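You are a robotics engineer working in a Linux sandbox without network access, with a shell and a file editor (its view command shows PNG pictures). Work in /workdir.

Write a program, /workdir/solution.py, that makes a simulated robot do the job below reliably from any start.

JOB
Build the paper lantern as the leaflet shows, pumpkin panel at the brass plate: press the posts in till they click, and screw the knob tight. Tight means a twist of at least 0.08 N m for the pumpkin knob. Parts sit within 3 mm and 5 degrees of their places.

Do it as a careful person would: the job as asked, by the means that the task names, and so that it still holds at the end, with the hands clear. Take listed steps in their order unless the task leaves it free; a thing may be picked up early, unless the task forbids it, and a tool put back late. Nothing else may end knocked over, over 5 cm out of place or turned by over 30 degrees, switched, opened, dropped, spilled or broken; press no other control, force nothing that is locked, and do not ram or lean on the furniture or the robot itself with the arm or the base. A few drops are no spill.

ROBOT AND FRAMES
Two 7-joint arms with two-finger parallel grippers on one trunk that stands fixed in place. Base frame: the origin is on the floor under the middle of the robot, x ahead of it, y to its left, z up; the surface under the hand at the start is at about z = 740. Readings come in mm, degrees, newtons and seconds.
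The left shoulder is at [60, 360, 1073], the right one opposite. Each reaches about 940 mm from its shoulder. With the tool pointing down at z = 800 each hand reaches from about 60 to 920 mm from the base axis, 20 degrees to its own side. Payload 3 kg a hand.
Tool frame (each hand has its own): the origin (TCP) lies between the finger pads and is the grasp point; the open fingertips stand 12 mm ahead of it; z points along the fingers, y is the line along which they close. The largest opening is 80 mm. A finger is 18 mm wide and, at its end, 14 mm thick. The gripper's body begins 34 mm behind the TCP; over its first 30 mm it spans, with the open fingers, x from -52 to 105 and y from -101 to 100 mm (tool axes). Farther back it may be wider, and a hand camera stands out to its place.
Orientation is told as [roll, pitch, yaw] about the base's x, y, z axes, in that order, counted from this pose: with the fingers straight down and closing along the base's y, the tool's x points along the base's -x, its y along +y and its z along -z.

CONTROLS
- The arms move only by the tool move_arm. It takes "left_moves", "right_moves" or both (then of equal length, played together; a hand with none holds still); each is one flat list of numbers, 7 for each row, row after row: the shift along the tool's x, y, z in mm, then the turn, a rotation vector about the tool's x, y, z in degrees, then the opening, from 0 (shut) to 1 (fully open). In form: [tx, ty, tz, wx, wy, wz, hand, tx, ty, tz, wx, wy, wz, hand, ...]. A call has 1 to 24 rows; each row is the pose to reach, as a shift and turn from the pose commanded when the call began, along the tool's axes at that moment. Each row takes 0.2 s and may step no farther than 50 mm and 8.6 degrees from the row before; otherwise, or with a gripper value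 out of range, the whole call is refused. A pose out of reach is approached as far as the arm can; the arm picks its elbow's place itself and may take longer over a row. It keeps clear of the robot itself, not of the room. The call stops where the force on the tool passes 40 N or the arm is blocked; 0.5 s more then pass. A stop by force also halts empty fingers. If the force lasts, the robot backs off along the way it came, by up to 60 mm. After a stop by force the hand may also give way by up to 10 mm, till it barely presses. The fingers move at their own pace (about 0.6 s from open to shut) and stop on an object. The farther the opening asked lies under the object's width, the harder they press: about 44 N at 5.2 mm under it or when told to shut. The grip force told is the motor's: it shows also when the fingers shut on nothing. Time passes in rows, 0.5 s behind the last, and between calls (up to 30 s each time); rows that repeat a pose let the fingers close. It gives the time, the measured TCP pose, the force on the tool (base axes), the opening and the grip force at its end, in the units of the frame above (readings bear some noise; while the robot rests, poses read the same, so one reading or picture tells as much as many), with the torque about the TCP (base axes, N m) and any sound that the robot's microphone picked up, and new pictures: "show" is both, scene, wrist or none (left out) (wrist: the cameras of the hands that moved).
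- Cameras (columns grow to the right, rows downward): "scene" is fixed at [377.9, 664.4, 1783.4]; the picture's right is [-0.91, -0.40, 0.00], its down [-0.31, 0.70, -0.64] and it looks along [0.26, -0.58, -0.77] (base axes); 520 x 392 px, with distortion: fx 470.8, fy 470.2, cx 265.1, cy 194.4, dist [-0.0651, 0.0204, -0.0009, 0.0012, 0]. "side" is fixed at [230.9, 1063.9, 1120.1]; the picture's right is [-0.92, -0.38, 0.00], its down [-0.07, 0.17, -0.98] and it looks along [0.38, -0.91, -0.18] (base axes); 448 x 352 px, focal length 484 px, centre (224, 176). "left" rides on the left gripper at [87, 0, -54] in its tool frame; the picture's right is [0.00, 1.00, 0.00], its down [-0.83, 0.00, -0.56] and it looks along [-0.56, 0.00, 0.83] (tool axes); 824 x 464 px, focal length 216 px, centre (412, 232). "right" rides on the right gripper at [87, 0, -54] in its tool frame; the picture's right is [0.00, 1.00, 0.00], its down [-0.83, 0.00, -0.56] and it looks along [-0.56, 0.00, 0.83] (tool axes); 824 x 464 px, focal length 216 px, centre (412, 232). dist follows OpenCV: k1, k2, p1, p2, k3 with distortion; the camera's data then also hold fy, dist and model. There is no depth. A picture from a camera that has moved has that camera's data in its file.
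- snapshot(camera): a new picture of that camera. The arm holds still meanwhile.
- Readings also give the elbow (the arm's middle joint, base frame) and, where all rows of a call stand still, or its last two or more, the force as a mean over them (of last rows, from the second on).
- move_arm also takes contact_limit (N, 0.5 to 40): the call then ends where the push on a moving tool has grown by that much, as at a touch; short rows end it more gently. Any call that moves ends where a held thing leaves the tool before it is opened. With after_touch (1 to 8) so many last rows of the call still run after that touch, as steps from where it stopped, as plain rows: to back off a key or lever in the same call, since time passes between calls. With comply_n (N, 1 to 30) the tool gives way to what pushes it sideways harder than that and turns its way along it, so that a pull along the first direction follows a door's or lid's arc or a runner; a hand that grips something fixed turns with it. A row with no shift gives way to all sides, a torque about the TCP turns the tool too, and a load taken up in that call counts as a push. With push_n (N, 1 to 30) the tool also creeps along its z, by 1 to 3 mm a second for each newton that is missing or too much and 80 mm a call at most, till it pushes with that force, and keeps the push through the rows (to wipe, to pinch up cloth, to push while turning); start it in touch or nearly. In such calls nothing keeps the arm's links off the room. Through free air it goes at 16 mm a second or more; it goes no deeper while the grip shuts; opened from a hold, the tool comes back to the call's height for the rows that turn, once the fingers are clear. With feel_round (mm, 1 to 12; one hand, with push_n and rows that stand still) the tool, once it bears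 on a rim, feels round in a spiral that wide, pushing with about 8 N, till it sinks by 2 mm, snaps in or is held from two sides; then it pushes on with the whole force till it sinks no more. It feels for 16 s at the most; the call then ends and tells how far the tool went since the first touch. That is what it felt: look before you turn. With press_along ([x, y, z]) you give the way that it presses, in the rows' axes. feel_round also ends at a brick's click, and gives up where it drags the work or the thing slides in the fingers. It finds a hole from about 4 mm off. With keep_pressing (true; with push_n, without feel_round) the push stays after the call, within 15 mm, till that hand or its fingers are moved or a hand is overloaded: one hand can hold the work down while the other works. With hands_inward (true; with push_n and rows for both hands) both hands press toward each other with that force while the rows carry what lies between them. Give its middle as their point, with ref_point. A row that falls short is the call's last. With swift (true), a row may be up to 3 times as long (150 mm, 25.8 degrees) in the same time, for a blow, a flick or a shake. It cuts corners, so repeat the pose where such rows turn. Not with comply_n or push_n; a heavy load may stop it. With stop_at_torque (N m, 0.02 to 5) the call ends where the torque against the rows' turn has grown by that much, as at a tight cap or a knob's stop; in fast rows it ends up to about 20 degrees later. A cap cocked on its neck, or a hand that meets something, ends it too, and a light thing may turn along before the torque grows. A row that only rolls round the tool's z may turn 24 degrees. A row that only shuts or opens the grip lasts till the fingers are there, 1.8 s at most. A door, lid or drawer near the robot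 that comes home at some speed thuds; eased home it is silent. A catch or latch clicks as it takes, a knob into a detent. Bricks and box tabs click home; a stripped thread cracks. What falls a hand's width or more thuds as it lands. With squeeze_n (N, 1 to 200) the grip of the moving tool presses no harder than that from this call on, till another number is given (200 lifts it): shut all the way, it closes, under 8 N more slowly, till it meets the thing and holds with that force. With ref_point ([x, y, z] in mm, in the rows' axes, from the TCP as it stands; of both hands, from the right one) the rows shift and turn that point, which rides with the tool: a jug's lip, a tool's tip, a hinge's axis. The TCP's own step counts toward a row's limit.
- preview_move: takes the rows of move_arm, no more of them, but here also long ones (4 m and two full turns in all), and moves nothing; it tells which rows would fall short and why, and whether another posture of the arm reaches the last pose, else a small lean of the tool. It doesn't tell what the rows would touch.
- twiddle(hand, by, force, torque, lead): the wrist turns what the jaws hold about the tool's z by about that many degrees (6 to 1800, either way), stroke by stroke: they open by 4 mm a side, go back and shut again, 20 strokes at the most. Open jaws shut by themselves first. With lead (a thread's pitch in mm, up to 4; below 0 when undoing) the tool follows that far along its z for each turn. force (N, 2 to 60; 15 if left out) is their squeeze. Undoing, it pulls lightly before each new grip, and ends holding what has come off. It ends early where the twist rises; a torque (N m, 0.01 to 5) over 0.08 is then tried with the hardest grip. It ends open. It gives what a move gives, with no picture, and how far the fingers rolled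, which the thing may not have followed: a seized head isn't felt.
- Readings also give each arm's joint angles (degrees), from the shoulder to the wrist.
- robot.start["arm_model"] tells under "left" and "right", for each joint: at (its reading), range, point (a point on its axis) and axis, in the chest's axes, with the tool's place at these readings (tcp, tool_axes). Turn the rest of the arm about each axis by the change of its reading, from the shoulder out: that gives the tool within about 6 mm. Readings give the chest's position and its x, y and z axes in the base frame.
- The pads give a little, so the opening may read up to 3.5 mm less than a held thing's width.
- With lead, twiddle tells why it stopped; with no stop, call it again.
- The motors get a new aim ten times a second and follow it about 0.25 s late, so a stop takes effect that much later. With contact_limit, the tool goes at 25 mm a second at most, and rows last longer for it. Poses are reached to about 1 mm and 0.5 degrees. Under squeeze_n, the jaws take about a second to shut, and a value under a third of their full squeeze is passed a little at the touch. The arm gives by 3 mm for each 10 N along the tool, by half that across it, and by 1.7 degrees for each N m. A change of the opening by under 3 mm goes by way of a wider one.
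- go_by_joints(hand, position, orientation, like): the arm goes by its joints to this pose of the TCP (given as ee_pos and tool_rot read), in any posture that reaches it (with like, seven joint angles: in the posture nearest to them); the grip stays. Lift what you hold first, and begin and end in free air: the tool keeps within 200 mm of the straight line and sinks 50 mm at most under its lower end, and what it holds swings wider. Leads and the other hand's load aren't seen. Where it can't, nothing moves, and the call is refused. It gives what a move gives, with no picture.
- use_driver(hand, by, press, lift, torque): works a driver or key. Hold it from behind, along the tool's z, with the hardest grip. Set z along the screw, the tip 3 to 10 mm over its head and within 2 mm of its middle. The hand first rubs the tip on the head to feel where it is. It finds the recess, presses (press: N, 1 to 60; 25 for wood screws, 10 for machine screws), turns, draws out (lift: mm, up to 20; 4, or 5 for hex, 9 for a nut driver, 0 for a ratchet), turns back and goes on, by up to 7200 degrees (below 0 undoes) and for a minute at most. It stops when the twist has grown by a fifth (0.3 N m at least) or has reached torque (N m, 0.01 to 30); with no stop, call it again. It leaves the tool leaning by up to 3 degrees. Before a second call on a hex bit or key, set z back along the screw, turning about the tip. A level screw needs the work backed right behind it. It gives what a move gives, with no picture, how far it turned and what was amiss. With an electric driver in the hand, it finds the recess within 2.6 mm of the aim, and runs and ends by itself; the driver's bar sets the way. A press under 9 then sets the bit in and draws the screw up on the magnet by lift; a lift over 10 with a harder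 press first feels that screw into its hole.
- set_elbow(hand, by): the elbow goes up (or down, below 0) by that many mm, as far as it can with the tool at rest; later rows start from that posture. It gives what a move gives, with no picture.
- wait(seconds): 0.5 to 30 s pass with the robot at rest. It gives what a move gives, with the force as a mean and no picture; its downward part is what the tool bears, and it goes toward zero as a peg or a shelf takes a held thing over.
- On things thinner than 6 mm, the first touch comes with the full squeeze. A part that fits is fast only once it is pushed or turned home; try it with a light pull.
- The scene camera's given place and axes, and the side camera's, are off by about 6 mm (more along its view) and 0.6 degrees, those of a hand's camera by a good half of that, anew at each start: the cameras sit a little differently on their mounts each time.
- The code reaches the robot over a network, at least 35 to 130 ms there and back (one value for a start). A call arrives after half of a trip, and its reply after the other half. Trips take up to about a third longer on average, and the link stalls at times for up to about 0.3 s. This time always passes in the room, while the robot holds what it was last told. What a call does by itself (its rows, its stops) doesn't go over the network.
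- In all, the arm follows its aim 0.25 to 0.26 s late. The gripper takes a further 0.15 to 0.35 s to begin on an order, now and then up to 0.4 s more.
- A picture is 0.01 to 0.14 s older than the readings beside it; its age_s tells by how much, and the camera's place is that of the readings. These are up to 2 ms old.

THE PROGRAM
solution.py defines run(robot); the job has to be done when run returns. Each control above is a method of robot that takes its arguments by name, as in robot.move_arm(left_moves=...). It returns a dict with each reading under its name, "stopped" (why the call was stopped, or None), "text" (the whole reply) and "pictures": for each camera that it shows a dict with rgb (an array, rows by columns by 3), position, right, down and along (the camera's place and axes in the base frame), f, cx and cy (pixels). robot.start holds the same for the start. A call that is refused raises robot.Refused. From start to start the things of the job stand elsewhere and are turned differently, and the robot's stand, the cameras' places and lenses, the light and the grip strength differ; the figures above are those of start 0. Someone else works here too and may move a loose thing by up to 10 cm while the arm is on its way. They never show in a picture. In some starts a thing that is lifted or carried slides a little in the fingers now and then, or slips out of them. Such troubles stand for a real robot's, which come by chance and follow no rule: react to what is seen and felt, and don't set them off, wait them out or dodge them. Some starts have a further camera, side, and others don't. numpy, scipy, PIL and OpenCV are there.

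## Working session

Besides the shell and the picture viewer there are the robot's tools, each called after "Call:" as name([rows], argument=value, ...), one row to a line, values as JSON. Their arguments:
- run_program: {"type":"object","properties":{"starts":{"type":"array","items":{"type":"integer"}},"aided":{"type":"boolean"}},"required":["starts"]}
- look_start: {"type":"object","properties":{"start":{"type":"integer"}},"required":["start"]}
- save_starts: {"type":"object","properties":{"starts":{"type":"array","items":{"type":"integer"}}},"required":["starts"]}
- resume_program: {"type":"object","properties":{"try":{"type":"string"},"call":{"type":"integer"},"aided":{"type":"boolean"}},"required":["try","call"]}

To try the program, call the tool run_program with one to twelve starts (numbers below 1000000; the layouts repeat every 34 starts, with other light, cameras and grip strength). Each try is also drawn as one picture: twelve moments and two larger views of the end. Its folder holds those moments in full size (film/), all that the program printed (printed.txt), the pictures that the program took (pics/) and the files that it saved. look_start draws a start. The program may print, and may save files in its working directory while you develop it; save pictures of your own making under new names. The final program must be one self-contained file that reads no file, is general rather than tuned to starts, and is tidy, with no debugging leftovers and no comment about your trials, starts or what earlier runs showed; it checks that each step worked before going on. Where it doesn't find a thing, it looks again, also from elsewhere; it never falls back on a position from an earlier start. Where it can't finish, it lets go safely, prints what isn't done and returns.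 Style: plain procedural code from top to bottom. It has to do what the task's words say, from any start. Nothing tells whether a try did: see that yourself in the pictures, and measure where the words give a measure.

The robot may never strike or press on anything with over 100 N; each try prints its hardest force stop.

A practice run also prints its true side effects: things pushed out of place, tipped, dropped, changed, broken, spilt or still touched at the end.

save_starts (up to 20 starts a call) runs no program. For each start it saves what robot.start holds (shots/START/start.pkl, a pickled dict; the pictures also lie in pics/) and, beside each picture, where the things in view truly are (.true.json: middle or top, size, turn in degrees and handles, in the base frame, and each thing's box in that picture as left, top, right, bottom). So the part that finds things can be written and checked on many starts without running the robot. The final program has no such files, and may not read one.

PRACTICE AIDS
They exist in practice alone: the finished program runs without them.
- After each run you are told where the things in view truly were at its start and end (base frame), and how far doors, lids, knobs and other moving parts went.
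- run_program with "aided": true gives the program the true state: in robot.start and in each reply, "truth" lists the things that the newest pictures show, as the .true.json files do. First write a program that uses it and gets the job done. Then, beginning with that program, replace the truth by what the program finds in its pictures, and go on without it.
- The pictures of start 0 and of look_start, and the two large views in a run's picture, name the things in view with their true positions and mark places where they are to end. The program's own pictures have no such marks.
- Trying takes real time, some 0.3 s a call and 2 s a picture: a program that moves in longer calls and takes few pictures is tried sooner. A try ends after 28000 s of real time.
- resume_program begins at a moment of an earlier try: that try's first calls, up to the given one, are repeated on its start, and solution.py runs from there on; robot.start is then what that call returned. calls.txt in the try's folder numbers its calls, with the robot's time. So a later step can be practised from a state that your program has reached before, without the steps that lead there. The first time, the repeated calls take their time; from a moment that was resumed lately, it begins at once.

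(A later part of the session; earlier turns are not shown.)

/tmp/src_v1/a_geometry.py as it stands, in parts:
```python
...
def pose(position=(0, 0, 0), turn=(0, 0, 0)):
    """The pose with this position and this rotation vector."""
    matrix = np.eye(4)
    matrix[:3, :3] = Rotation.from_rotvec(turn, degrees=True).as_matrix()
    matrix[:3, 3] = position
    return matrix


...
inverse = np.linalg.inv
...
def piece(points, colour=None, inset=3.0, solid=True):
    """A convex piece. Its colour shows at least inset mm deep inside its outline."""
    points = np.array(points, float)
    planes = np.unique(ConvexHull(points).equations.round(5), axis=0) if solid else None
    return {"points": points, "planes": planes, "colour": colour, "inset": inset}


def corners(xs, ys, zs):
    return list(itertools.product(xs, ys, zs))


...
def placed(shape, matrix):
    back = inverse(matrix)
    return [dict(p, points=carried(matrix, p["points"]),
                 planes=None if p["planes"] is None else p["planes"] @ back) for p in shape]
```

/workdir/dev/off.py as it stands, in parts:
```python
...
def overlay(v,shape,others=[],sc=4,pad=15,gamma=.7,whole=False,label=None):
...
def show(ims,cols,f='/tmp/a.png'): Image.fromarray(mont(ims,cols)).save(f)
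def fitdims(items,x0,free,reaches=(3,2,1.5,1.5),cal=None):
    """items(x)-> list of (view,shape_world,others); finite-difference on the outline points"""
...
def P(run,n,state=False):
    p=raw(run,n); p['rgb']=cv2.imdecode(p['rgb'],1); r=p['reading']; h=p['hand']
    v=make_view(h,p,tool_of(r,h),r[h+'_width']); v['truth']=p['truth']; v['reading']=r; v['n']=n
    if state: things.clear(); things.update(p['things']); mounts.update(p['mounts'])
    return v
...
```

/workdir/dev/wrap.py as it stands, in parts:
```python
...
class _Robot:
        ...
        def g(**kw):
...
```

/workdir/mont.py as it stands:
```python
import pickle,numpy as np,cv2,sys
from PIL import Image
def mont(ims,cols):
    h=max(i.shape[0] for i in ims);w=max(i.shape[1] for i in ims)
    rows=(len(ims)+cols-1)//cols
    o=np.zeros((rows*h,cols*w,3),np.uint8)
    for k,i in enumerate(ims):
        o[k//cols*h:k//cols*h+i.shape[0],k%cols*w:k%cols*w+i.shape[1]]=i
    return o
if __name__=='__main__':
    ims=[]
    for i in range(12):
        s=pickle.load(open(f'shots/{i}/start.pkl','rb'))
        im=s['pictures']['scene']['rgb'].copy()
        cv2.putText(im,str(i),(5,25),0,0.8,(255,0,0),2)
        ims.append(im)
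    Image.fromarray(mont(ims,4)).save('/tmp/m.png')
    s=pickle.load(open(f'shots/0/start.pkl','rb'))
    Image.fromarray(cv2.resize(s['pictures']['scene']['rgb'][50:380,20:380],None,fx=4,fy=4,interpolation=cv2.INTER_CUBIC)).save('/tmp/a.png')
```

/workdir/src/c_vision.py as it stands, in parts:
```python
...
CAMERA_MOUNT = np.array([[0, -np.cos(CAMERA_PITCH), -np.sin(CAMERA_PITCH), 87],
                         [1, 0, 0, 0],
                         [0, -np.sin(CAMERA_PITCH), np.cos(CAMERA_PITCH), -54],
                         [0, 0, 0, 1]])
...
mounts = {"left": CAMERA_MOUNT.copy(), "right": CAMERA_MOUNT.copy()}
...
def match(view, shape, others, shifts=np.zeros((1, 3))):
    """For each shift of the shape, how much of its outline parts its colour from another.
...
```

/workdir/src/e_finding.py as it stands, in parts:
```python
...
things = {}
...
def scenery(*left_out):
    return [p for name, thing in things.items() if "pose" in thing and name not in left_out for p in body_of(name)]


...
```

```bash
cd /workdir; cat > lg.sh <<'E'
#!/bin/bash
# lg.sh run start from_regex nlines
f=runs/$(printf %03d $1)_start$2/log.txt; [ -f $f ] || f=runs/$(printf %03d $1)_start$2/printed.txt
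grep -v "candidate\|head pan\|approached as far as the arm can: row 1$\| reset \| twist \| found " $f | sed -n "/$3/,\$p" | head -${4:-40} | cut -c1-${5:-170}
E
chmod +x lg.sh; for s in 6 7 8 1; do echo "=== $s"; ./lg.sh 15 $s "plan knob" 34; done
```

```text
=== 6
624s c361 p93 plan knob right 330 [ 742.77 -201.66  761.92    0.      0.    -30.  ] 0 -330 4.00
630s c364 p94 measure knob <743.0 -201.9 746.3|0.0 0.0 0.0> 1.00 1.00
635s c367 p95 measure knob <742.5 -201.9 746.4|0.0 0.0 0.0> 1.00 0.91
637s c369 p96 measure knob <742.5 -201.5 745.4|0.0 0.0 0.0> 0.77 0.93
640s c370 p96 closed knob 27.40 <0.6 -0.0 0.9|-0.3 0.1 0.1>
      TRUE p97 pumpkin knob (680.0, -60.0, 980.0) 128.0 0
645s c374 p97 held knob <0.0 -0.0 0.0|0.0 0.0 -0.0> 0.68
645s c374 p97    loose <-0.3 -0.0 0.3|0.0 4.0 -0.0> 0.80 
645s c374 p97 measure foot <679.5 -59.8 746.0|0.0 0.0 -0.5> 0.93 0.69
      TRUE p98 pumpkin knob (681.0, -60.0, 948.0) 128.0 0
650s c376 p98 held knob <-0.0 0.0 -0.1|-0.0 -0.0 0.0> 0.69
650s c376 p98    loose <-0.3 0.0 0.0|-0.0 10.1 -0.0> 0.87 SLID
650s c376 p98 measure foot <679.4 -59.8 746.0|0.0 0.0 -0.5> 0.92 0.73
658s c378 p98 lowered knob 9.23 <-2.2 0.2 -9.0|-0.2 0.2 0.1> [0.2 0.9 0.9] [-0.02  0.   -0.01] 
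660s c379 p98 started 9.17
      >> heard: thud
      >> fingers rolled: 60.0
      >> stopped: the grip shut on nothing
682s c380 p98 twiddled 5.67 the grip shut on nothing 60.00
      TRUE p99 lantern roof (681.0, -59.0, 897.0) 179.0 0
      TRUE p99 pumpkin knob (647.0, -189.0, 757.0) -41.0 134
683s c382 p99 measure foot <680.5 -58.8 746.0|0.0 0.0 -0.7> 0.94 0.64
693s c386 p99 pressed [-2.8 -1.7  6.7] 3.9
      TRUE p100 acorn lantern panel (681.0, -12.0, 816.0) 179.0 0
774s c426 p100 measure foot <680.0 -59.4 746.0|0.0 0.0 -2.3> 0.84 0.65
774s c426 p100 sits knob <0.0 0.0 0.0|0.0 0.0 -0.0> 0.00 [0.]
The lantern is built.
real 1593 cpu 223 calls 429
=== 7
517s c310 p81 plan knob right 60 [ 732.91 -152.71  761.78    0.      0.     60.  ] 0 -60 4.00
522s c313 p82 measure knob <733.1 -154.3 746.4|0.0 0.0 0.0> 1.00 1.00
528s c316 p83 measure knob <732.4 -154.2 747.2|0.0 0.0 0.0> 0.98 0.96
530s c318 p84 measure knob <732.2 -154.6 746.3|0.0 0.0 0.0> 0.74 0.97
532s c319 p84 closed knob 27.10 <0.4 0.6 0.7|0.0 0.1 0.1>
      TRUE p85 pumpkin knob (720.0, 2.0, 980.0) 104.0 0
538s c323 p85 held knob <0.1 0.0 0.1|-0.0 0.0 0.0> 0.34
538s c323 p85    loose <0.1 0.0 0.2|-0.0 6.1 -0.0> 0.48 SLID
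538s c323 p85 measure foot <717.1 2.3 746.0|0.0 0.0 0.1> 0.88 0.69
      TRUE p86 pumpkin knob (719.0, 2.0, 947.0) 105.0 6
544s c326 p86 held knob <-0.0 0.0 -0.0|0.0 0.0 0.0> 0.43
544s c326 p86    loose <-0.0 -0.0 -0.3|0.0 3.9 0.0> 0.48 
544s c326 p86 measure foot <717.0 2.1 746.0|0.0 0.0 0.1> 0.84 0.72
552s c328 p86 lowered knob 8.80 <-1.0 0.2 -8.7|0.2 -0.2 0.2> [ 0.1 -0.6  0.4] [-0.01  0.01  0.01] 
554s c329 p86 started 8.67
      >> fingers rolled: 30.0
      >> stopped: the grip shut on nothing
574s c330 p86 twiddled 6.31 the grip shut on nothing 30.00
      TRUE p87 pumpkin knob (769.0, -170.0, 760.0) -28.0 0
575s c332 p87 measure foot <717.2 2.4 746.0|0.0 0.0 -0.2> 0.77 0.63
584s c336 p87 pressed [-1.8 -0.9  6.7] 4.3
      TRUE p88 battery tea light (718.0, 3.0, 780.0) -46.0 0
      TRUE p88 pumpkin lantern panel (672.0, 2.0, 816.0) -90.0 0
      TRUE p88 bat lantern panel (718.0, -45.0, 816.0) -1.0 0
      TRUE p88 leaf lantern panel (766.0, 2.0, 816.0) 89.0 0
      TRUE p88 acorn lantern panel (720.0, 49.0, 816.0) 179.0 0
      TRUE p88 corner post (672.0, 50.0, 816.0) -90.0 0
      TRUE p88 corner post (672.0, -44.0, 816.0) -91.0 0
      TRUE p88 corner post (766.0, 49.0, 816.0) -90.0 0
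      TRUE p88 corner post (765.0, -45.0, 816.0) -91.0 0
665s c376 p88 measure foot <718.1 2.7 746.0|0.0 0.0 -1.0> 0.87 0.68
665s c376 p88 sits knob <0.0 0.0 0.0|0.0 0.0 -0.0> 0.00 [0.]
The lantern is built.
real 1387 cpu 193 calls 378
=== 8
642s c371 p99 plan knob right 0 [ 811.92 -210.07  761.71    0.      0.      0.  ] 0 0 4.00
646s c374 p100 measure knob <812.2 -210.3 746.1|0.0 0.0 0.0> 1.00 1.00
652s c377 p101 measure knob <811.7 -210.6 746.6|0.0 0.0 0.0> 0.95 0.95
655s c379 p102 measure knob <811.7 -210.3 745.8|0.0 0.0 0.0> 0.80 0.92
657s c380 p102 closed knob 27.40 <-0.3 -0.2 0.6|0.0 0.2 0.0>
      TRUE p103 pumpkin knob (724.0, 21.0, 980.0) 77.0 0
662s c384 p103 held knob <-0.2 -0.0 -0.3|0.0 -0.0 0.0> 0.67
662s c384 p103    loose <-0.3 -0.0 -0.4|0.0 3.9 0.0> 0.72 
662s c384 p103 measure foot <723.3 17.6 746.0|0.0 0.0 0.2> 0.85 0.81
      TRUE p104 pumpkin knob (724.0, 19.0, 949.0) 77.0 0
667s c386 p104 held knob <-0.1 0.0 -0.1|-0.0 -0.0 0.0> 0.75
667s c386 p104    loose <-0.3 0.0 -0.2|0.0 6.0 -0.0> 0.89 SLID
667s c386 p104 measure foot <723.4 17.5 746.0|0.0 0.0 0.3> 0.86 0.79
674s c388 p104 lowered knob 8.80 <-1.0 -0.6 -8.8|-0.1 0.3 -0.0> [-0.1 -0.2  0.3] [ 0.   -0.03 -0.04] 
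676s c389 p104 started 8.73
      >> heard: thud
      >> fingers rolled: 30.0
      >> stopped: the grip shut on nothing
695s c390 p104 twiddled 5.84 the grip shut on nothing 30.00
      TRUE p105 lantern roof (725.0, 19.0, 897.0) -90.0 0
      TRUE p105 pumpkin knob (738.0, -125.0, 757.0) -64.0 134
697s c392 p105 measure foot <725.5 18.9 746.0|0.0 0.0 0.1> 0.88 0.74
706s c396 p105 pressed [-1.  -2.   7.4] 4.2
      TRUE p106 pumpkin lantern panel (679.0, 19.0, 816.0) -90.0 0
      TRUE p106 acorn lantern panel (725.0, 67.0, 816.0) -179.0 0
      TRUE p106 corner post (772.0, -27.0, 816.0) -90.0 0
      TRUE p106 lantern foot (725.0, 20.0, 757.0) -90.0 0
788s c436 p106 measure foot <724.9 19.1 746.0|0.0 0.0 -0.5> 0.91 0.77
788s c436 p106 sits knob <0.5 -0.1 0.5|0.0 0.0 -0.0> 0.11 [0.]
The lantern is built.
real 1649 cpu 230 calls 438
=== 1
527s c310 p81 plan knob right 0 [ 663.76 -151.91  761.86    0.      0.      0.  ] 0 0 4.00
534s c313 p82 measure knob <664.0 -152.3 746.5|0.0 0.0 0.0> 1.00 1.00
540s c316 p83 measure knob <663.1 -152.5 746.7|0.0 0.0 0.0> 1.00 0.91
542s c318 p84 measure knob <663.7 -152.5 745.4|0.0 0.0 0.0> 0.68 0.93
544s c319 p84 closed knob 27.40 <-0.9 -1.0 1.6|-0.0 0.2 -0.2>
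      TRUE p85 pumpkin knob (692.0, 68.0, 980.0) 138.0 1
549s c323 p85 held knob <-0.0 0.0 0.1|-0.0 0.0 -0.0> 0.49
549s c323 p85    loose <-0.0 -0.0 -0.5|0.0 -2.0 0.0> 0.67 SLID
549s c323 p85 measure foot <690.6 70.0 746.0|0.0 0.0 0.1> 0.94 0.72
      TRUE p86 pumpkin knob (691.0, 69.0, 947.0) 139.0 2
555s c325 p86 held knob <0.1 -0.0 0.1|-0.0 0.0 0.0> 0.62
555s c325 p86    loose <0.2 -0.0 0.2|0.0 -4.0 0.0> 0.76 SLID
555s c325 p86 measure foot <690.6 69.9 746.0|0.0 0.0 0.0> 0.85 0.73
564s c327 p86 lowered knob 6.14 <0.1 0.1 -6.2|-0.1 0.1 0.0> [0.1 0.2 0. ] [-0.04 -0.01  0.05] 
565s c328 p86 started 5.70
      >> fingers rolled: 629.0
624s c329 p86 twiddled 12.53 None 629.00
      >> fingers rolled: 120.0
      >> stopped: the grip shut on nothing
646s c330 p86 twiddled 22.80 the grip shut on nothing 120.00
      TRUE p87 battery tea light (689.0, 69.0, 780.0) -67.0 0
      TRUE p87 pumpkin lantern panel (643.0, 69.0, 816.0) -91.0 0
      TRUE p87 bat lantern panel (689.0, 22.0, 816.0) -1.0 0
      TRUE p87 leaf lantern panel (737.0, 68.0, 816.0) 89.0 0
      TRUE p87 acorn lantern panel (690.0, 116.0, 816.0) 179.0 0
      TRUE p87 lantern roof (690.0, 69.0, 897.0) -1.0 0
      TRUE p87 corner post (641.0, 23.0, 816.0) -91.0 0
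      TRUE p87 corner post (737.0, 115.0, 816.0) -91.0 0
      TRUE p87 corner post (735.0, 21.0, 816.0) -91.0 0
      TRUE p87 pumpkin knob (690.0, 69.0, 932.0) 62.0 0
647s c332 p87 measure foot <689.8 69.2 746.0|0.0 0.0 -1.2> 0.91 0.82
655s c336 p87 pressed [-0.6 -1.5  4.8] 28.0
      TRUE p88 corner post (642.0, 24.0, 816.0) -91.0 0
      TRUE p88 pumpkin knob (690.0, 69.0, 932.0) -41.0 0
```

```bash
cd /workdir; for s in 0 5 8; do echo "=== $s"; ./lg.sh 15 $s "plan leaf" 22; done; grep -h "spot\|plan" runs/015_start[058]/printed.txt | cut -c1-120 | grep "spot\|panel"
```

```text
=== 0
353s c203 p54 plan leaf panel left 90 [845.01 285.12 843.    -0.    -0.01  89.51] 0 0 9.00
364s c208 p55 measure leaf panel <845.2 294.4 746.0|-0.0 -0.1 -0.1> 1.00 0.84
366s c210 p56 measure leaf panel <845.0 295.2 746.0|-0.0 -0.1 -0.1> 1.00 0.61
368s c212 p57 measure leaf panel <845.4 295.9 746.0|-0.0 -0.1 -0.1> 0.75 0.35
370s c213 p57 closed leaf panel 2.40 <-0.4 0.4 0.2|-0.1 0.1 0.2>
      TRUE p58 leaf lantern panel (772.0, 18.0, 966.0) 89.0 0
380s c218 p58 held leaf panel <0.1 0.1 0.3|-0.0 0.1 0.0> 0.68
380s c218 p58    loose <0.0 0.1 12.5|-0.0 10.2 0.0> 0.89 SLID
380s c218 p58 measure foot <725.4 17.0 746.0|0.0 0.0 -0.4> 0.88 0.74
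      TRUE p59 leaf lantern panel (772.0, 13.0, 950.0) 89.0 10
387s c221 p59 held leaf panel <0.0 -0.0 -0.0|-0.0 0.0 0.0> 0.37
387s c221 p59    loose <1.3 -0.0 7.1|0.0 5.8 -0.0> 0.84 SLID
387s c221 p59 measure foot <725.5 16.8 746.0|0.0 0.0 -0.5> 0.91 0.82
397s c224 p59 lowered leaf panel 85.58 <-23.7 0.3 -82.2|0.1 -0.0 -0.2> [0.1 0.5 0. ] [0.02 0.03 0.01] 
      TRUE p60 leaf lantern panel (773.0, 9.0, 925.0) 90.0 16
397s c225 p60 held leaf panel <0.0 0.0 -0.0|0.0 0.0 -0.0> 0.68
397s c225 p60    loose <1.4 -0.0 4.3|0.0 4.2 -0.0> 0.76 
      TRUE p61 leaf lantern panel (773.0, 10.0, 991.0) 90.0 16
404s c228 p61 held leaf panel <-0.0 -0.1 -0.0|0.0 0.0 -0.0> 0.30
404s c228 p61    loose <-0.0 -0.0 0.1|-0.0 12.2 -0.0> 0.73 SLID
404s c228 p61 measure foot <725.0 17.2 746.0|0.0 0.0 -0.4> 0.85 0.81
      TRUE p62 leaf lantern panel (772.0, 2.0, 962.0) 90.0 28
=== 5
447s c235 p62 plan leaf panel left 90 [845.21 244.76 843.    -0.    -0.08  89.87] 0 0 9.00
461s c242 p63 measure leaf panel <845.4 244.7 746.0|-0.0 -0.0 -0.0> 1.00 0.76
463s c244 p64 measure leaf panel <845.4 244.8 746.0|0.0 -0.1 -0.2> 1.00 0.42
466s c246 p65 measure leaf panel <845.5 244.9 746.0|-0.0 -0.0 -0.0> 1.00 0.36
468s c247 p65 closed leaf panel 2.30 <0.5 0.0 -0.7|0.1 0.0 -0.2>
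      TRUE p66 leaf lantern panel (749.0, -22.0, 966.0) 91.0 0
478s c252 p66 held leaf panel <0.1 -0.0 0.0|-0.0 0.0 0.1> 0.54
478s c252 p66    loose <0.1 0.1 20.9|-0.0 -3.9 0.0> 0.87 SLID
478s c252 p66 measure foot <703.7 -22.7 746.0|0.0 0.0 0.8> 0.87 0.73
      TRUE p67 leaf lantern panel (744.0, -18.0, 955.0) 91.0 4
484s c254 p67 held leaf panel <-0.1 0.0 -0.0|-0.0 -0.0 -0.0> 0.87
484s c254 p67    loose <-0.1 0.0 1.6|-0.0 -0.3 0.0> 0.86 
484s c254 p67 measure foot <703.7 -22.6 746.0|0.0 0.0 0.8> 0.87 0.78
494s c257 p67 lowered leaf panel 85.21 <5.3 0.3 -85.1|-0.1 -0.1 -0.2> [ 0.6  0.2 -0.3] [-0.04 -0.06  0.04] 
      TRUE p68 battery tea light (704.0, -22.0, 780.0) -115.0 0
      TRUE p68 leaf lantern panel (751.0, -21.0, 922.0) 91.0 4
      TRUE p68 acorn lantern panel (702.0, 25.0, 816.0) -178.0 0
      TRUE p68 corner post (659.0, -69.0, 816.0) -88.0 0
      TRUE p68 corner post (750.0, 28.0, 816.0) -88.0 0
      TRUE p68 corner post (753.0, -66.0, 816.0) -88.0 0
      TRUE p68 lantern foot (705.0, -21.0, 757.0) -88.0 0
494s c258 p68 held leaf panel <0.0 0.0 -0.0|-0.0 0.0 0.0> 0.71
=== 8
475s c271 p75 plan leaf panel left 90 [844.92 294.74 843.    -0.    -0.11  89.62] 0 0 9.00
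484s c276 p76 measure leaf panel <845.4 294.4 746.0|-0.0 -0.1 -0.0> 0.99 0.58
486s c278 p77 measure leaf panel <845.6 294.1 746.0|-0.0 -0.1 0.0> 1.00 0.52
488s c280 p78 measure leaf panel <845.4 294.6 746.0|-0.0 -0.0 -0.1> 1.00 0.43
491s c281 p78 closed leaf panel 2.80 <-1.2 -0.1 1.2|0.0 0.0 -0.0>
      TRUE p79 leaf lantern panel (770.0, 20.0, 967.0) 90.0 0
500s c286 p79 held leaf panel <-0.2 0.1 -0.4|-0.1 -0.1 0.1> 0.95
500s c286 p79 measure foot <724.0 18.9 746.0|0.0 0.0 -0.3> 0.88 0.78
      TRUE p80 leaf lantern panel (771.0, 17.0, 936.0) 90.0 0
502s c288 p80 held leaf panel <-0.0 -0.0 -0.0|-0.0 -0.0 0.0> 0.87
502s c288 p80    loose <0.1 -0.0 -0.6|-0.0 0.8 0.0> 0.92 
502s c288 p80 measure foot <724.1 18.9 746.0|0.0 0.0 -0.3> 0.90 0.73
517s c292 p80 lowered leaf panel -0.30 <-0.5 -0.4 0.3|-0.1 0.0 0.2> [-0.3  0.7  0.2] [-0.08  0.01 -0.03] 
      TRUE p81 leaf lantern panel (771.0, 19.0, 816.0) 90.0 0
522s c297 p81 measure foot <724.1 19.2 746.0|0.0 0.0 -0.2> 0.91 0.90
522s c297 p81 sits leaf panel <0.4 0.0 -0.2|0.0 0.1 0.1> 1.00 [0.71]
522s c297 p81 plan bat panel right 90 [ 845.19 -305.35  843.     -0.     -0.28   89.99] 0 0 9.00
533s c303 p82 measure bat panel <845.2 -305.4 746.0|0.0 -0.1 -0.1> 1.00 0.04
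535s c305 p83 measure bat panel <845.2 -305.1 746.0|0.0 -0.1 -0.0> 1.00 0.33
537s c307 p84 measure bat panel <844.8 -305.1 746.0|-0.0 -0.0 0.2> 0.97 0.05
539s c308 p84 closed bat panel 2.70 <0.7 -0.4 0.3|-0.3 -0.2 -0.0>
      TRUE p85 bat lantern panel (724.0, -28.0, 967.0) 0.0 0
71s c51 p14 spot <722.5 16.0 746.0|0.0 0.0 0.0>
308s c180 p48 plan acorn panel right 90 [ 844.63 -174.81  843.      8.     -0.23   90.02] 0 0 9.00
353s c203 p54 plan leaf panel left 90 [845.01 285.12 843.    -0.    -0.01  89.51] 0 0 9.00
150s c82 p22 spot <703.4 -21.8 746.0|0.0 0.0 0.4>
404s c210 p56 plan acorn panel right -90 [ 844.97 -225.42  843.      0.     -0.21  -89.71] 0 0 9.00
447s c235 p62 plan leaf panel left 90 [845.21 244.76 843.    -0.    -0.08  89.87] 0 0 9.00
142s c80 p22 spot <722.5 20.5 746.0|0.0 0.0 0.0>
439s c248 p69 plan acorn panel right 90 [ 844.99 -175.15  843.      8.     -0.09   89.95] 0 0 9.00
475s c271 p75 plan leaf panel left 90 [844.92 294.74 843.    -0.    -0.11  89.62] 0 0 9.00
522s c297 p81 plan bat panel right 90 [ 845.19 -305.35  843.     -0.     -0.28   89.99] 0 0 9.00
564s c323 p87 plan pumpkin panel left -90 [844.84 164.84 843.    -8.    -0.02 -90.25] 0 0 9.00
```

```bash
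cd /workdir; grep -h "sits" runs/015_*/printed.txt | awk '{$1="";$2="";$3="";$4="";print}' | sort | cut -c1-80 | column -c 240 | head -50; grep -c "SLID" runs/015_*/printed.txt; grep "SLID\|LOST\|leant\|stopped in" runs/015_*/printed.txt | cut -c1-150 | head -40
```

```text
runs/015_start0/printed.txt:6
runs/015_start1/printed.txt:2
runs/015_start2/printed.txt:0
runs/015_start4/printed.txt:1
runs/015_start5/printed.txt:3
runs/015_start6/printed.txt:2
runs/015_start7/printed.txt:3
runs/015_start8/printed.txt:1
runs/015_start0/printed.txt:213s c125 p34    loose <0.2 0.0 -1.2|0.0 -0.0 -0.0> 0.80 SLID
runs/015_start0/printed.txt:380s c218 p58    loose <0.0 0.1 12.5|-0.0 10.2 0.0> 0.89 SLID
runs/015_start0/printed.txt:387s c221 p59    loose <1.3 -0.0 7.1|0.0 5.8 -0.0> 0.84 SLID
runs/015_start0/printed.txt:404s c228 p61    loose <-0.0 -0.0 0.1|-0.0 12.2 -0.0> 0.73 SLID
runs/015_start0/printed.txt:412s c231 p62    loose <0.8 -0.1 1.7|0.0 8.0 -0.0> 0.66 SLID
runs/015_start0/printed.txt:431s c238 p64    loose <10.8 -0.2 14.0|-0.0 11.9 -0.1> 0.33 SLID
runs/015_start1/printed.txt:549s c323 p85    loose <-0.0 -0.0 -0.5|0.0 -2.0 0.0> 0.67 SLID
runs/015_start1/printed.txt:555s c325 p86    loose <0.2 -0.0 0.2|0.0 -4.0 0.0> 0.76 SLID
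runs/015_start4/printed.txt:360s c211 p58    loose <0.6 -0.0 -0.7|0.0 -0.1 0.0> 0.90 SLID
runs/015_start5/printed.txt:335s c179 p49    loose <0.0 -0.0 -0.0|0.0 -0.0 -0.0> 0.86 SLID
runs/015_start5/printed.txt:390s c204 p55    loose <0.4 -0.0 -0.4|0.0 -1.9 -0.0> 0.89 SLID
runs/015_start5/printed.txt:478s c252 p66    loose <0.1 0.1 20.9|-0.0 -3.9 0.0> 0.87 SLID
runs/015_start6/printed.txt:478s c269 p70    loose <0.1 -0.1 -0.2|0.0 0.7 -0.1> 0.93 SLID
runs/015_start6/printed.txt:650s c376 p98    loose <-0.3 0.0 0.0|-0.0 10.1 -0.0> 0.87 SLID
runs/015_start7/printed.txt:208s c125 p34    loose <0.3 -0.2 -1.9|0.0 0.0 -0.0> 0.96 SLID
runs/015_start7/printed.txt:370s c219 p59    loose <0.0 -0.1 1.8|0.0 0.2 -0.1> 0.99 SLID
runs/015_start7/printed.txt:538s c323 p85    loose <0.1 0.0 0.2|-0.0 6.1 -0.0> 0.48 SLID
runs/015_start8/printed.txt:667s c386 p104    loose <-0.3 0.0 -0.2|0.0 6.0 -0.0> 0.89 SLIDbash: column: command not found
```

```bash
cd /workdir/dev; cat > x.py <<'E'
from off import *
ims=[]
for s,n,name in ((0,57,'leaf panel'),(0,58,'leaf panel'),(5,65,'leaf panel'),(5,66,'leaf panel'),(8,80,'leaf panel'),(8,85,'bat panel'),(8,91,'pumpkin panel')):
    v=P((15,s),n,True); t=things[name]; M=v['tool']@t['held'] if 'held' in t else t['pose']
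    ims.append(overlay(v,placed(t['shape'],M),scenery(name),sc=1100,gamma=.9,label=n,pad=25))
show(ims,7)
E
python x.py
```

```text
(no output)
```

View /tmp/a.png

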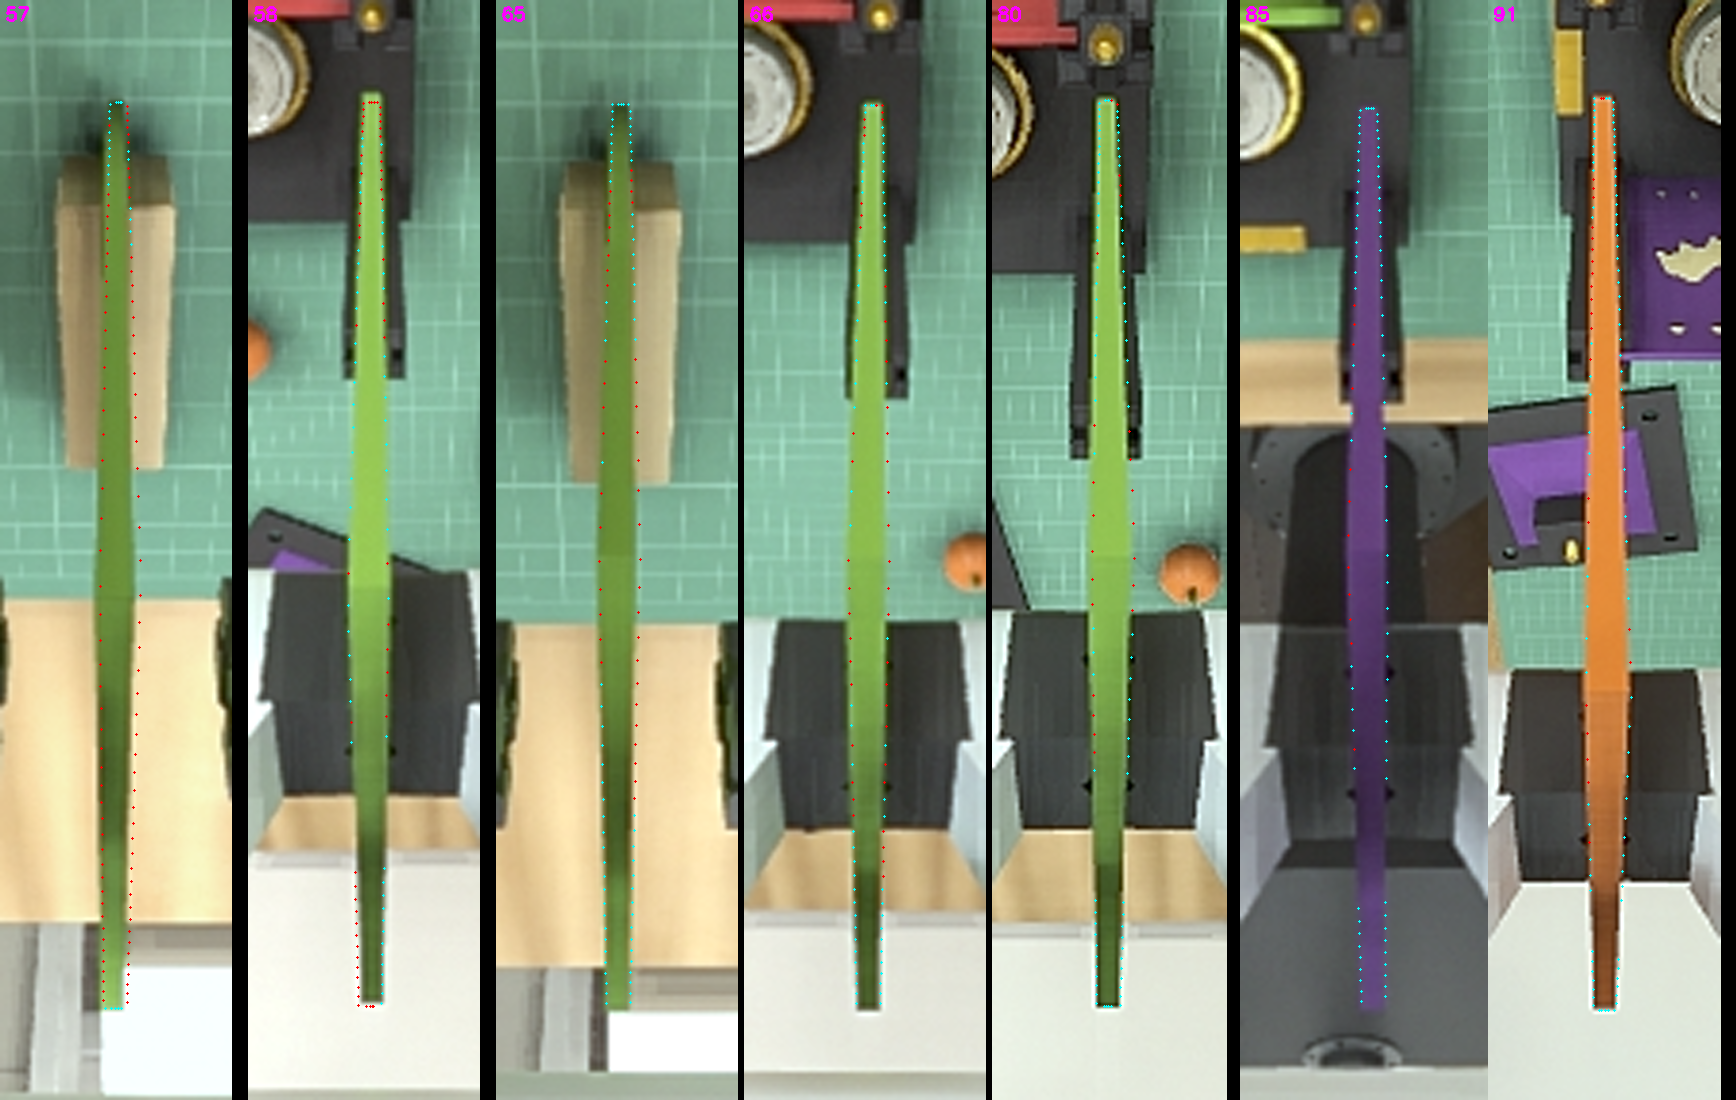

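```bash
cd /workdir; for s in 5 8; do echo == $s; grep -v "candidate\|head pan\|row 1$\|found" runs/015_start$s/printed.txt | sed -n '/ mat /,/spot/p' | cut -c1-190; done; grep -h " calibrate" runs/015_start[012467]/printed.txt | cut -c1-150; grep -h " sits" runs/015_*/printed.txt | awk '{n=NF; print $5,$6, $(n-1), $n}' | sed 's/<.* \([01]\.\)/\1/' | sort | awk '{k=$1; a[k]=a[k]" "$(NF-1)} END{for(k in a) print k,a[k]}'
```

```text
== 5
7s c6 p0 mat [757.69 -53.33] [294.88 790.94] 0.45
      TRUE p12 steel chase (915.0, -55.0, 492.0) -90.0 0
114s c57 p15 calibrate right <790.0 -55.4 746.0|0.0 0.0 -0.1> 0.93 [0.96 0.89 0.92 0.90 0.91 0.98 0.99] <-0.9 -1.0 -1.7|-0.1 -0.2 0.4>
123s c59 p15 elbow right 80.08 [ -36.5 -285.1 1376.3]
125s c61 p15 reset right 6.47 <430.2 -339.7 1060.3|0.2 179.8 0.2> [0.90 -31.00 2.10 150.80 1.40 60.00 2.10]
      TRUE p22 letter p block (865.0, 105.0, 498.0) -90.0 0
150s c82 p22 calibrate left <789.9 -55.3 746.0|0.0 0.0 -0.0> 0.97 [0.95 1.00 1.00 0.93 0.95 0.98 0.97] <0.3 -0.6 -4.0|-0.2 0.2 -0.3>
150s c82 p22 mat [758.50 122.00] [1152.00 297.00] 90.00
150s c82 p22 leaflet <954.7 -156.8 740.0|0.0 0.0 0.4> [0.44 0.45 0.44 0.32 0.47 0.54]
150s c82 p22 spot <703.4 -21.8 746.0|0.0 0.0 0.4>
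== 8
5s c5 p0 mat [758.50 -5.50] [783.00 291.00] 90.00
107s c56 p15 calibrate right <789.9 -5.4 746.0|0.0 0.0 0.0> 0.91 [0.96 0.88 0.92 0.81 0.90 0.96 0.99] <0.5 -1.3 -7.0|0.1 -0.3 0.4>
117s c59 p15 reset right 7.61 <429.5 -339.8 1060.1|-0.2 179.9 0.0> [1.30 -31.10 1.80 150.90 1.00 60.10 2.20]
142s c80 p22 calibrate left <790.0 -5.3 746.0|0.0 0.0 -0.0> 0.98 [0.98 0.99 1.00 0.90 0.99 0.97 1.00] <-0.5 0.1 3.3|0.0 0.2 0.0>
142s c80 p22 mat [758.50 -5.50] [795.00 297.00] 90.00
142s c80 p22 leaflet <931.5 -104.5 740.0|0.0 0.0 0.0> [0.46 0.55 0.54 0.46 0.50 0.59]
142s c80 p22 spot <722.5 20.5 746.0|0.0 0.0 0.0>
38s c27 p7 calibrate right <789.9 -5.2 746.0|0.0 0.0 -0.0> 0.89 [0.96 0.87 0.91 0.78 0.87 0.95 0.94] <-1.7 -0.9 -2.7|0.3 -0.4 -0.1>
71s c51 p14 calibrate left <790.1 -5.4 746.0|0.0 0.0 0.0> 0.94 [0.87 0.96 0.99 0.85 0.95 0.96 0.99] <0.4 2.3 5.4|0.2 -0.2 -0.1>
37s c26 p7 calibrate right <740.1 44.7 746.0|0.0 0.0 -0.1> 0.92 [0.96 0.86 0.91 0.86 0.91 1.00 0.98] <-2.1 0.9 1.6|-0.1 -0.3 -0.3>
72s c51 p14 calibrate left <740.1 44.6 746.0|0.0 0.0 0.0> 0.94 [0.95 0.93 0.99 0.92 0.88 0.93 0.95] <1.1 -4.6 -7.7|-0.3 -0.0 0.2>
112s c56 p15 calibrate right <740.0 -5.0 746.0|-0.0 -0.0 -90.0> 0.84 [0.83 0.78 0.82 0.78 0.90 0.91 0.91] <5.2 -2.6 -2.4|-0.0 0.2 -0.5>
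148s c81 p22 calibrate left <740.0 -5.1 746.0|-0.0 -0.0 -90.1> 0.86 [0.85 0.85 0.88 0.81 0.83 0.87 0.92] <-2.3 0.3 -5.1|0.0 0.2 0.1>
104s c56 p15 calibrate right <740.0 -4.9 746.0|0.0 0.0 0.0> 0.93 [0.96 0.87 0.90 0.88 0.92 0.97 1.00] <3.2 1.1 2.3|0.1 -0.2 0.1>
138s c81 p22 calibrate left <740.0 -5.0 746.0|0.0 0.0 0.0> 0.97 [0.95 0.97 1.00 0.95 0.97 0.99 1.00] <-2.7 -2.7 2.8|0.1 -0.2 -0.0>
114s c59 p15 calibrate right <739.7 -104.9 746.0|0.0 0.0 0.0> 0.92 [0.96 0.88 0.92 0.83 0.94 1.00 0.99] <-2.5 3.1 -2.1|0.1 -0.0 -0.1>
146s c82 p22 calibrate left <739.9 -105.0 746.0|0.0 0.0 0.0> 0.95 [0.96 0.97 1.00 0.87 0.90 0.96 0.99] <1.4 -4.0 2.8|-0.1 0.1 -0.1>
36s c26 p7 calibrate right <739.9 -5.1 746.0|0.0 0.0 0.1> 0.88 [0.95 0.85 0.89 0.76 0.88 0.93 0.96] <-1.7 1.0 3.9|0.3 -0.0 -0.7>
69s c51 p14 calibrate left <740.0 -5.1 746.0|0.0 0.0 -0.0> 0.96 [0.94 0.96 1.00 0.89 0.94 0.98 1.00] <0.6 0.9 1.6|0.4 -0.1 -0.3>
pumpkin  1.00 1.00 1.00 1.00 1.00
bat  0.83 1.00 1.00 1.00 1.00
acorn  0.83 0.91 0.91 0.92 0.95 0.96 1.00
leaf  0.78 0.82 0.87 0.87 1.00
knob  0.00 0.00 0.11 0.76 1.00
roof  0.97 0.98 0.98 0.99 1.00
tea  1.00 1.00 1.00 1.00 1.00 1.00 1.00
post  0.96 1.00 1.00 1.00 1.00 1.00 1.00 1.00 1.00 1.00 1.00 1.00 1.00 1.00 1.00 1.00 0.88 0.92 0.93 0.93 0.95 0.95 0.96 0.97 0.90 0.93 0.93 0.93 0.93 0.93 0.95 0.97
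```

```bash
cd /workdir/dev; cat > x.py <<'E'
from off import *
for s,n in ((0,58),(5,66),(8,80),(8,85),(7,85),(1,85),(6,70),(4,58)):
    v=P((15,s),n,True); g=v['rgb'].mean(2); M=mounts[v['hand']]
    col=g[:,385:440]; d=np.abs(np.diff(gaussian_filter1d(col,1,axis=0),axis=0)); prof=np.median(np.abs(np.diff(g[:,150:670],axis=0)),axis=1)
    r=380+prof[380:].argmax()+.5
    dirn=M[:3,:3]@np.array([0,(r-v['centre'][1])/v['f'],1]); t=(-34-M[2,3])/dirn[2]
    print(s,n,v['hand'],r,prof[380:].max().round(),M[:3,3].round(1),'x at z=-34:',(M[0,3]+t*dirn[0]).round(1), v['f'])
V=[]
for s in (1,4,6,7,8):
    import re
    for l in open(f'/workdir/runs/015_start{s}/printed.txt'):
        m=re.match(r'\d+s c\d+ p(\d+) (held|measure) (\w+ panel)',l)
        if m: V.append((s,int(m[1]),m[3],m[2]))
print(len(V))
import random; random.seed(1)
IT=[]
for s,n,name,k in random.sample([x for x in V if x[3]=='held'],14):
    v=P((15,s),n,True); t=things[name]; M=v['tool']@t['held']; v['tool0']=v['tool']; v['tool']=v['tool']@mounts[v['hand']]@inverse(CAMERA_MOUNT); IT.append((v,M,t['shape'][0]['colour']))
mounts.update(left=CAMERA_MOUNT.copy(),right=CAMERA_MOUNT.copy())
def items(x):
    return [(v,placed([piece(corners((-x['t'],x['t']),(-41.2,41.2),(3,108.1))+corners((-x['t'],x['t']),(-37.3,37.3),(0,)),c)],M@pose((x[f'x{i}'],x[f'y{i}'],0),(0,x[f'r{i}'],x[f's{i}']))),[]) for i,(v,M,c) in enumerate(IT)]
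x0=dict(t=1.5)
for i in range(len(IT)): x0.update({f'x{i}':0,f'y{i}':0,f'r{i}':0,f's{i}':0})
fitdims(items,x0,list(x0),reaches=(3,2))
E
python x.py
```

```text
0 58 left 429.5 41.0 [ 82.1   0.4 -50.8] x at z=-34: 11.8 216.3
5 66 left 406.5 27.0 [ 89.8   0.3 -56.9] x at z=-34: 12.7 216.3
8 80 left 427.5 35.0 [ 85.1  -0.5 -51.4] x at z=-34: 13.2 216.3
8 85 right 402.5 26.0 [ 92.    0.5 -59. ] x at z=-34: 13.0 216.3
7 85 right 427.5 9.0 [ 84.   -1.7 -51.3] x at z=-34: 14.0 216.3
1 85 right 417.5 6.0 [ 85.3  -2.1 -53.2] x at z=-34: 13.6 216.3
6 70 left 442.5 48.0 [ 88.7   1.4 -49.5] x at z=-34: 11.8 216.3
4 58 right 420.5 48.0 [ 84.8   3.2 -52.8] x at z=-34: 13.5 216.3
112
n 1557 med 0.264 inl 0.83 {'t': 1.57, 'x0': 0.05, 'y0': 0.04, 'r0': -0.09, 's0': 0.1, 'x1': 0.48, 'y1': -0.98, 'r1': -0.25, 's1': -0.03, 'x2': -0.09, 'y2': -0.3, 'r2': 0.11, 's2': 0.05, 'x3': 0.15, 'y3': 0.09, 'r3': -0.02, 's3': -0.25, 'x4': 0.1, 'y4': -0.06, 'r4': -0.01, 's4': 0.11, 'x5': 0.21, 'y5': 0.2, 'r5': -0.18, 's5': 0.19, 'x6': -0.07, 'y6': 0.0, 'r6': 0.11, 's6': -0.02, 'x7': -0.1, 'y7': 0.2, 'r7': 0.02, 's7': 0.2, 'x8': 0.06, 'y8': -0.54, 'r8': 0.05, 's8': 0.15, 'x9': -0.34, 'y9': -0.07, 'r9': 0.21, 's9': 0.01, 'x10': -0.09, 'y10': -0.96, 'r10': 0.08, 's10': 0.1, 'x11': -0.72, 'y11': -0.04, 'r11': 0.37, 's11': -0.04, 'x12': -0.36, 'y12': 0.32, 'r12': 0.07, 's12': 0.3, 'x13': 0.02, 'y13': -0.08, 'r13': -0.07, 's13': -0.11}
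```

```bash
cd /workdir; ls; wc -l src/*.py; cat mk.sh; cat dev/wrap.py; cat lg.sh
```

```text
dev
lg.sh
mk.sh
mont.py
pics
runs
shots
solution.py
src
start0
tab.py
   80 src/a_geometry.py
   98 src/b_kit.py
  233 src/c_vision.py
  123 src/d_motion.py
  179 src/e_finding.py
  103 src/f_planning.py
  283 src/g_job.py
 1099 total
#!/bin/bash
cd /workdir; cat src/[a-z]_*.py dev/wrap.py $1 > solution.py; python -c "import solution" && wc -l solution.py


# ================================================================ DEV ONLY
import pickle, time, traceback, sys
np.set_printoptions(precision=2, suppress=True, linewidth=250)
_dev = {"n": 0, "truth": {}, "t0": time.time(), "calls": 0, "quiet": False}
def _f(x):
    if isinstance(x, np.ndarray) and x.shape == (4, 4): return f"<{x[0,3]:.1f} {x[1,3]:.1f} {x[2,3]:.1f}|" + " ".join(f"{v:.1f}" for v in turn_of(x)) + ">"
    if isinstance(x, (float, np.floating)): return f"{x:.2f}"
    if isinstance(x, (list, tuple)): return "[" + " ".join(_f(v) for v in x) + "]"
    return str(x)
def note(*a): print(f"{link['reply']['time_s']:.0f}s c{_dev['calls']} p{_dev['n']-1}", *[_f(x) for x in a], flush=True)
class _Robot:
    def __init__(s, r): s.r = r; s.start = r.start; s.Refused = r.Refused
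    def __getattr__(s, k):
        f = getattr(s.r, k)
        def g(**kw):
            r = f(**kw); _dev["calls"] += 1
            for l in r["text"].split("\n"):
                key = l.split(":")[0]
                if k != "snapshot" and not key.startswith(("left_", "right_", "chest", "time_s", "left joints", "right joints", "stops so", "strokes")) and "changed by as much" not in l: print("      >>", l[:260])
            if k == "snapshot":
                h = kw["camera"]; d = dict(r["pictures"][h]); d["truth"] = r.get("truth"); d["hand"] = h
                d["reading"] = {a: b for a, b in link["reply"].items() if a != "pictures"}
                d["things"] = things; d["mounts"] = mounts; d["rgb"] = cv2.imencode(".png", d["rgb"])[1]
                pickle.dump(d, open(f"p{_dev['n']}.pkl", "wb")); _dev["n"] += 1
                for t in r.get("truth") or []:
                    if "board" in t["name"] or "leaflet" in t["name"]: continue
                    now = (tuple(t["centre"]), t["yaw"], t["tilt"]); old = _dev["truth"].setdefault(t["name"], [])
                    if not any(np.linalg.norm(np.subtract(now[0], o[0])) < 1.1 and abs(now[1] - o[1]) < 1.1 and abs(now[2] - o[2]) < 1.1 for o in old[-12:]):
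                        old.append(now); print(f"      TRUE p{_dev['n']-1}", t["name"], *now)
            return r
        return g
_run = run
def run(robot):
    try: _run(_Robot(robot))
    except Exception: traceback.print_exc(file=sys.stdout)
    print("real", round(time.time() - _dev["t0"]), "cpu", round(time.process_time()), "calls", _dev["calls"])
#!/bin/bash
# lg.sh run start from_regex nlines
f=runs/$(printf %03d $1)_start$2/log.txt; [ -f $f ] || f=runs/$(printf %03d $1)_start$2/printed.txt
grep -v "candidate\|head pan\|approached as far as the arm can: row 1$\| reset \| twist \| found " $f | sed -n "/$3/,\$p" | head -${4:-40} | cut -c1-${5:-170}
```

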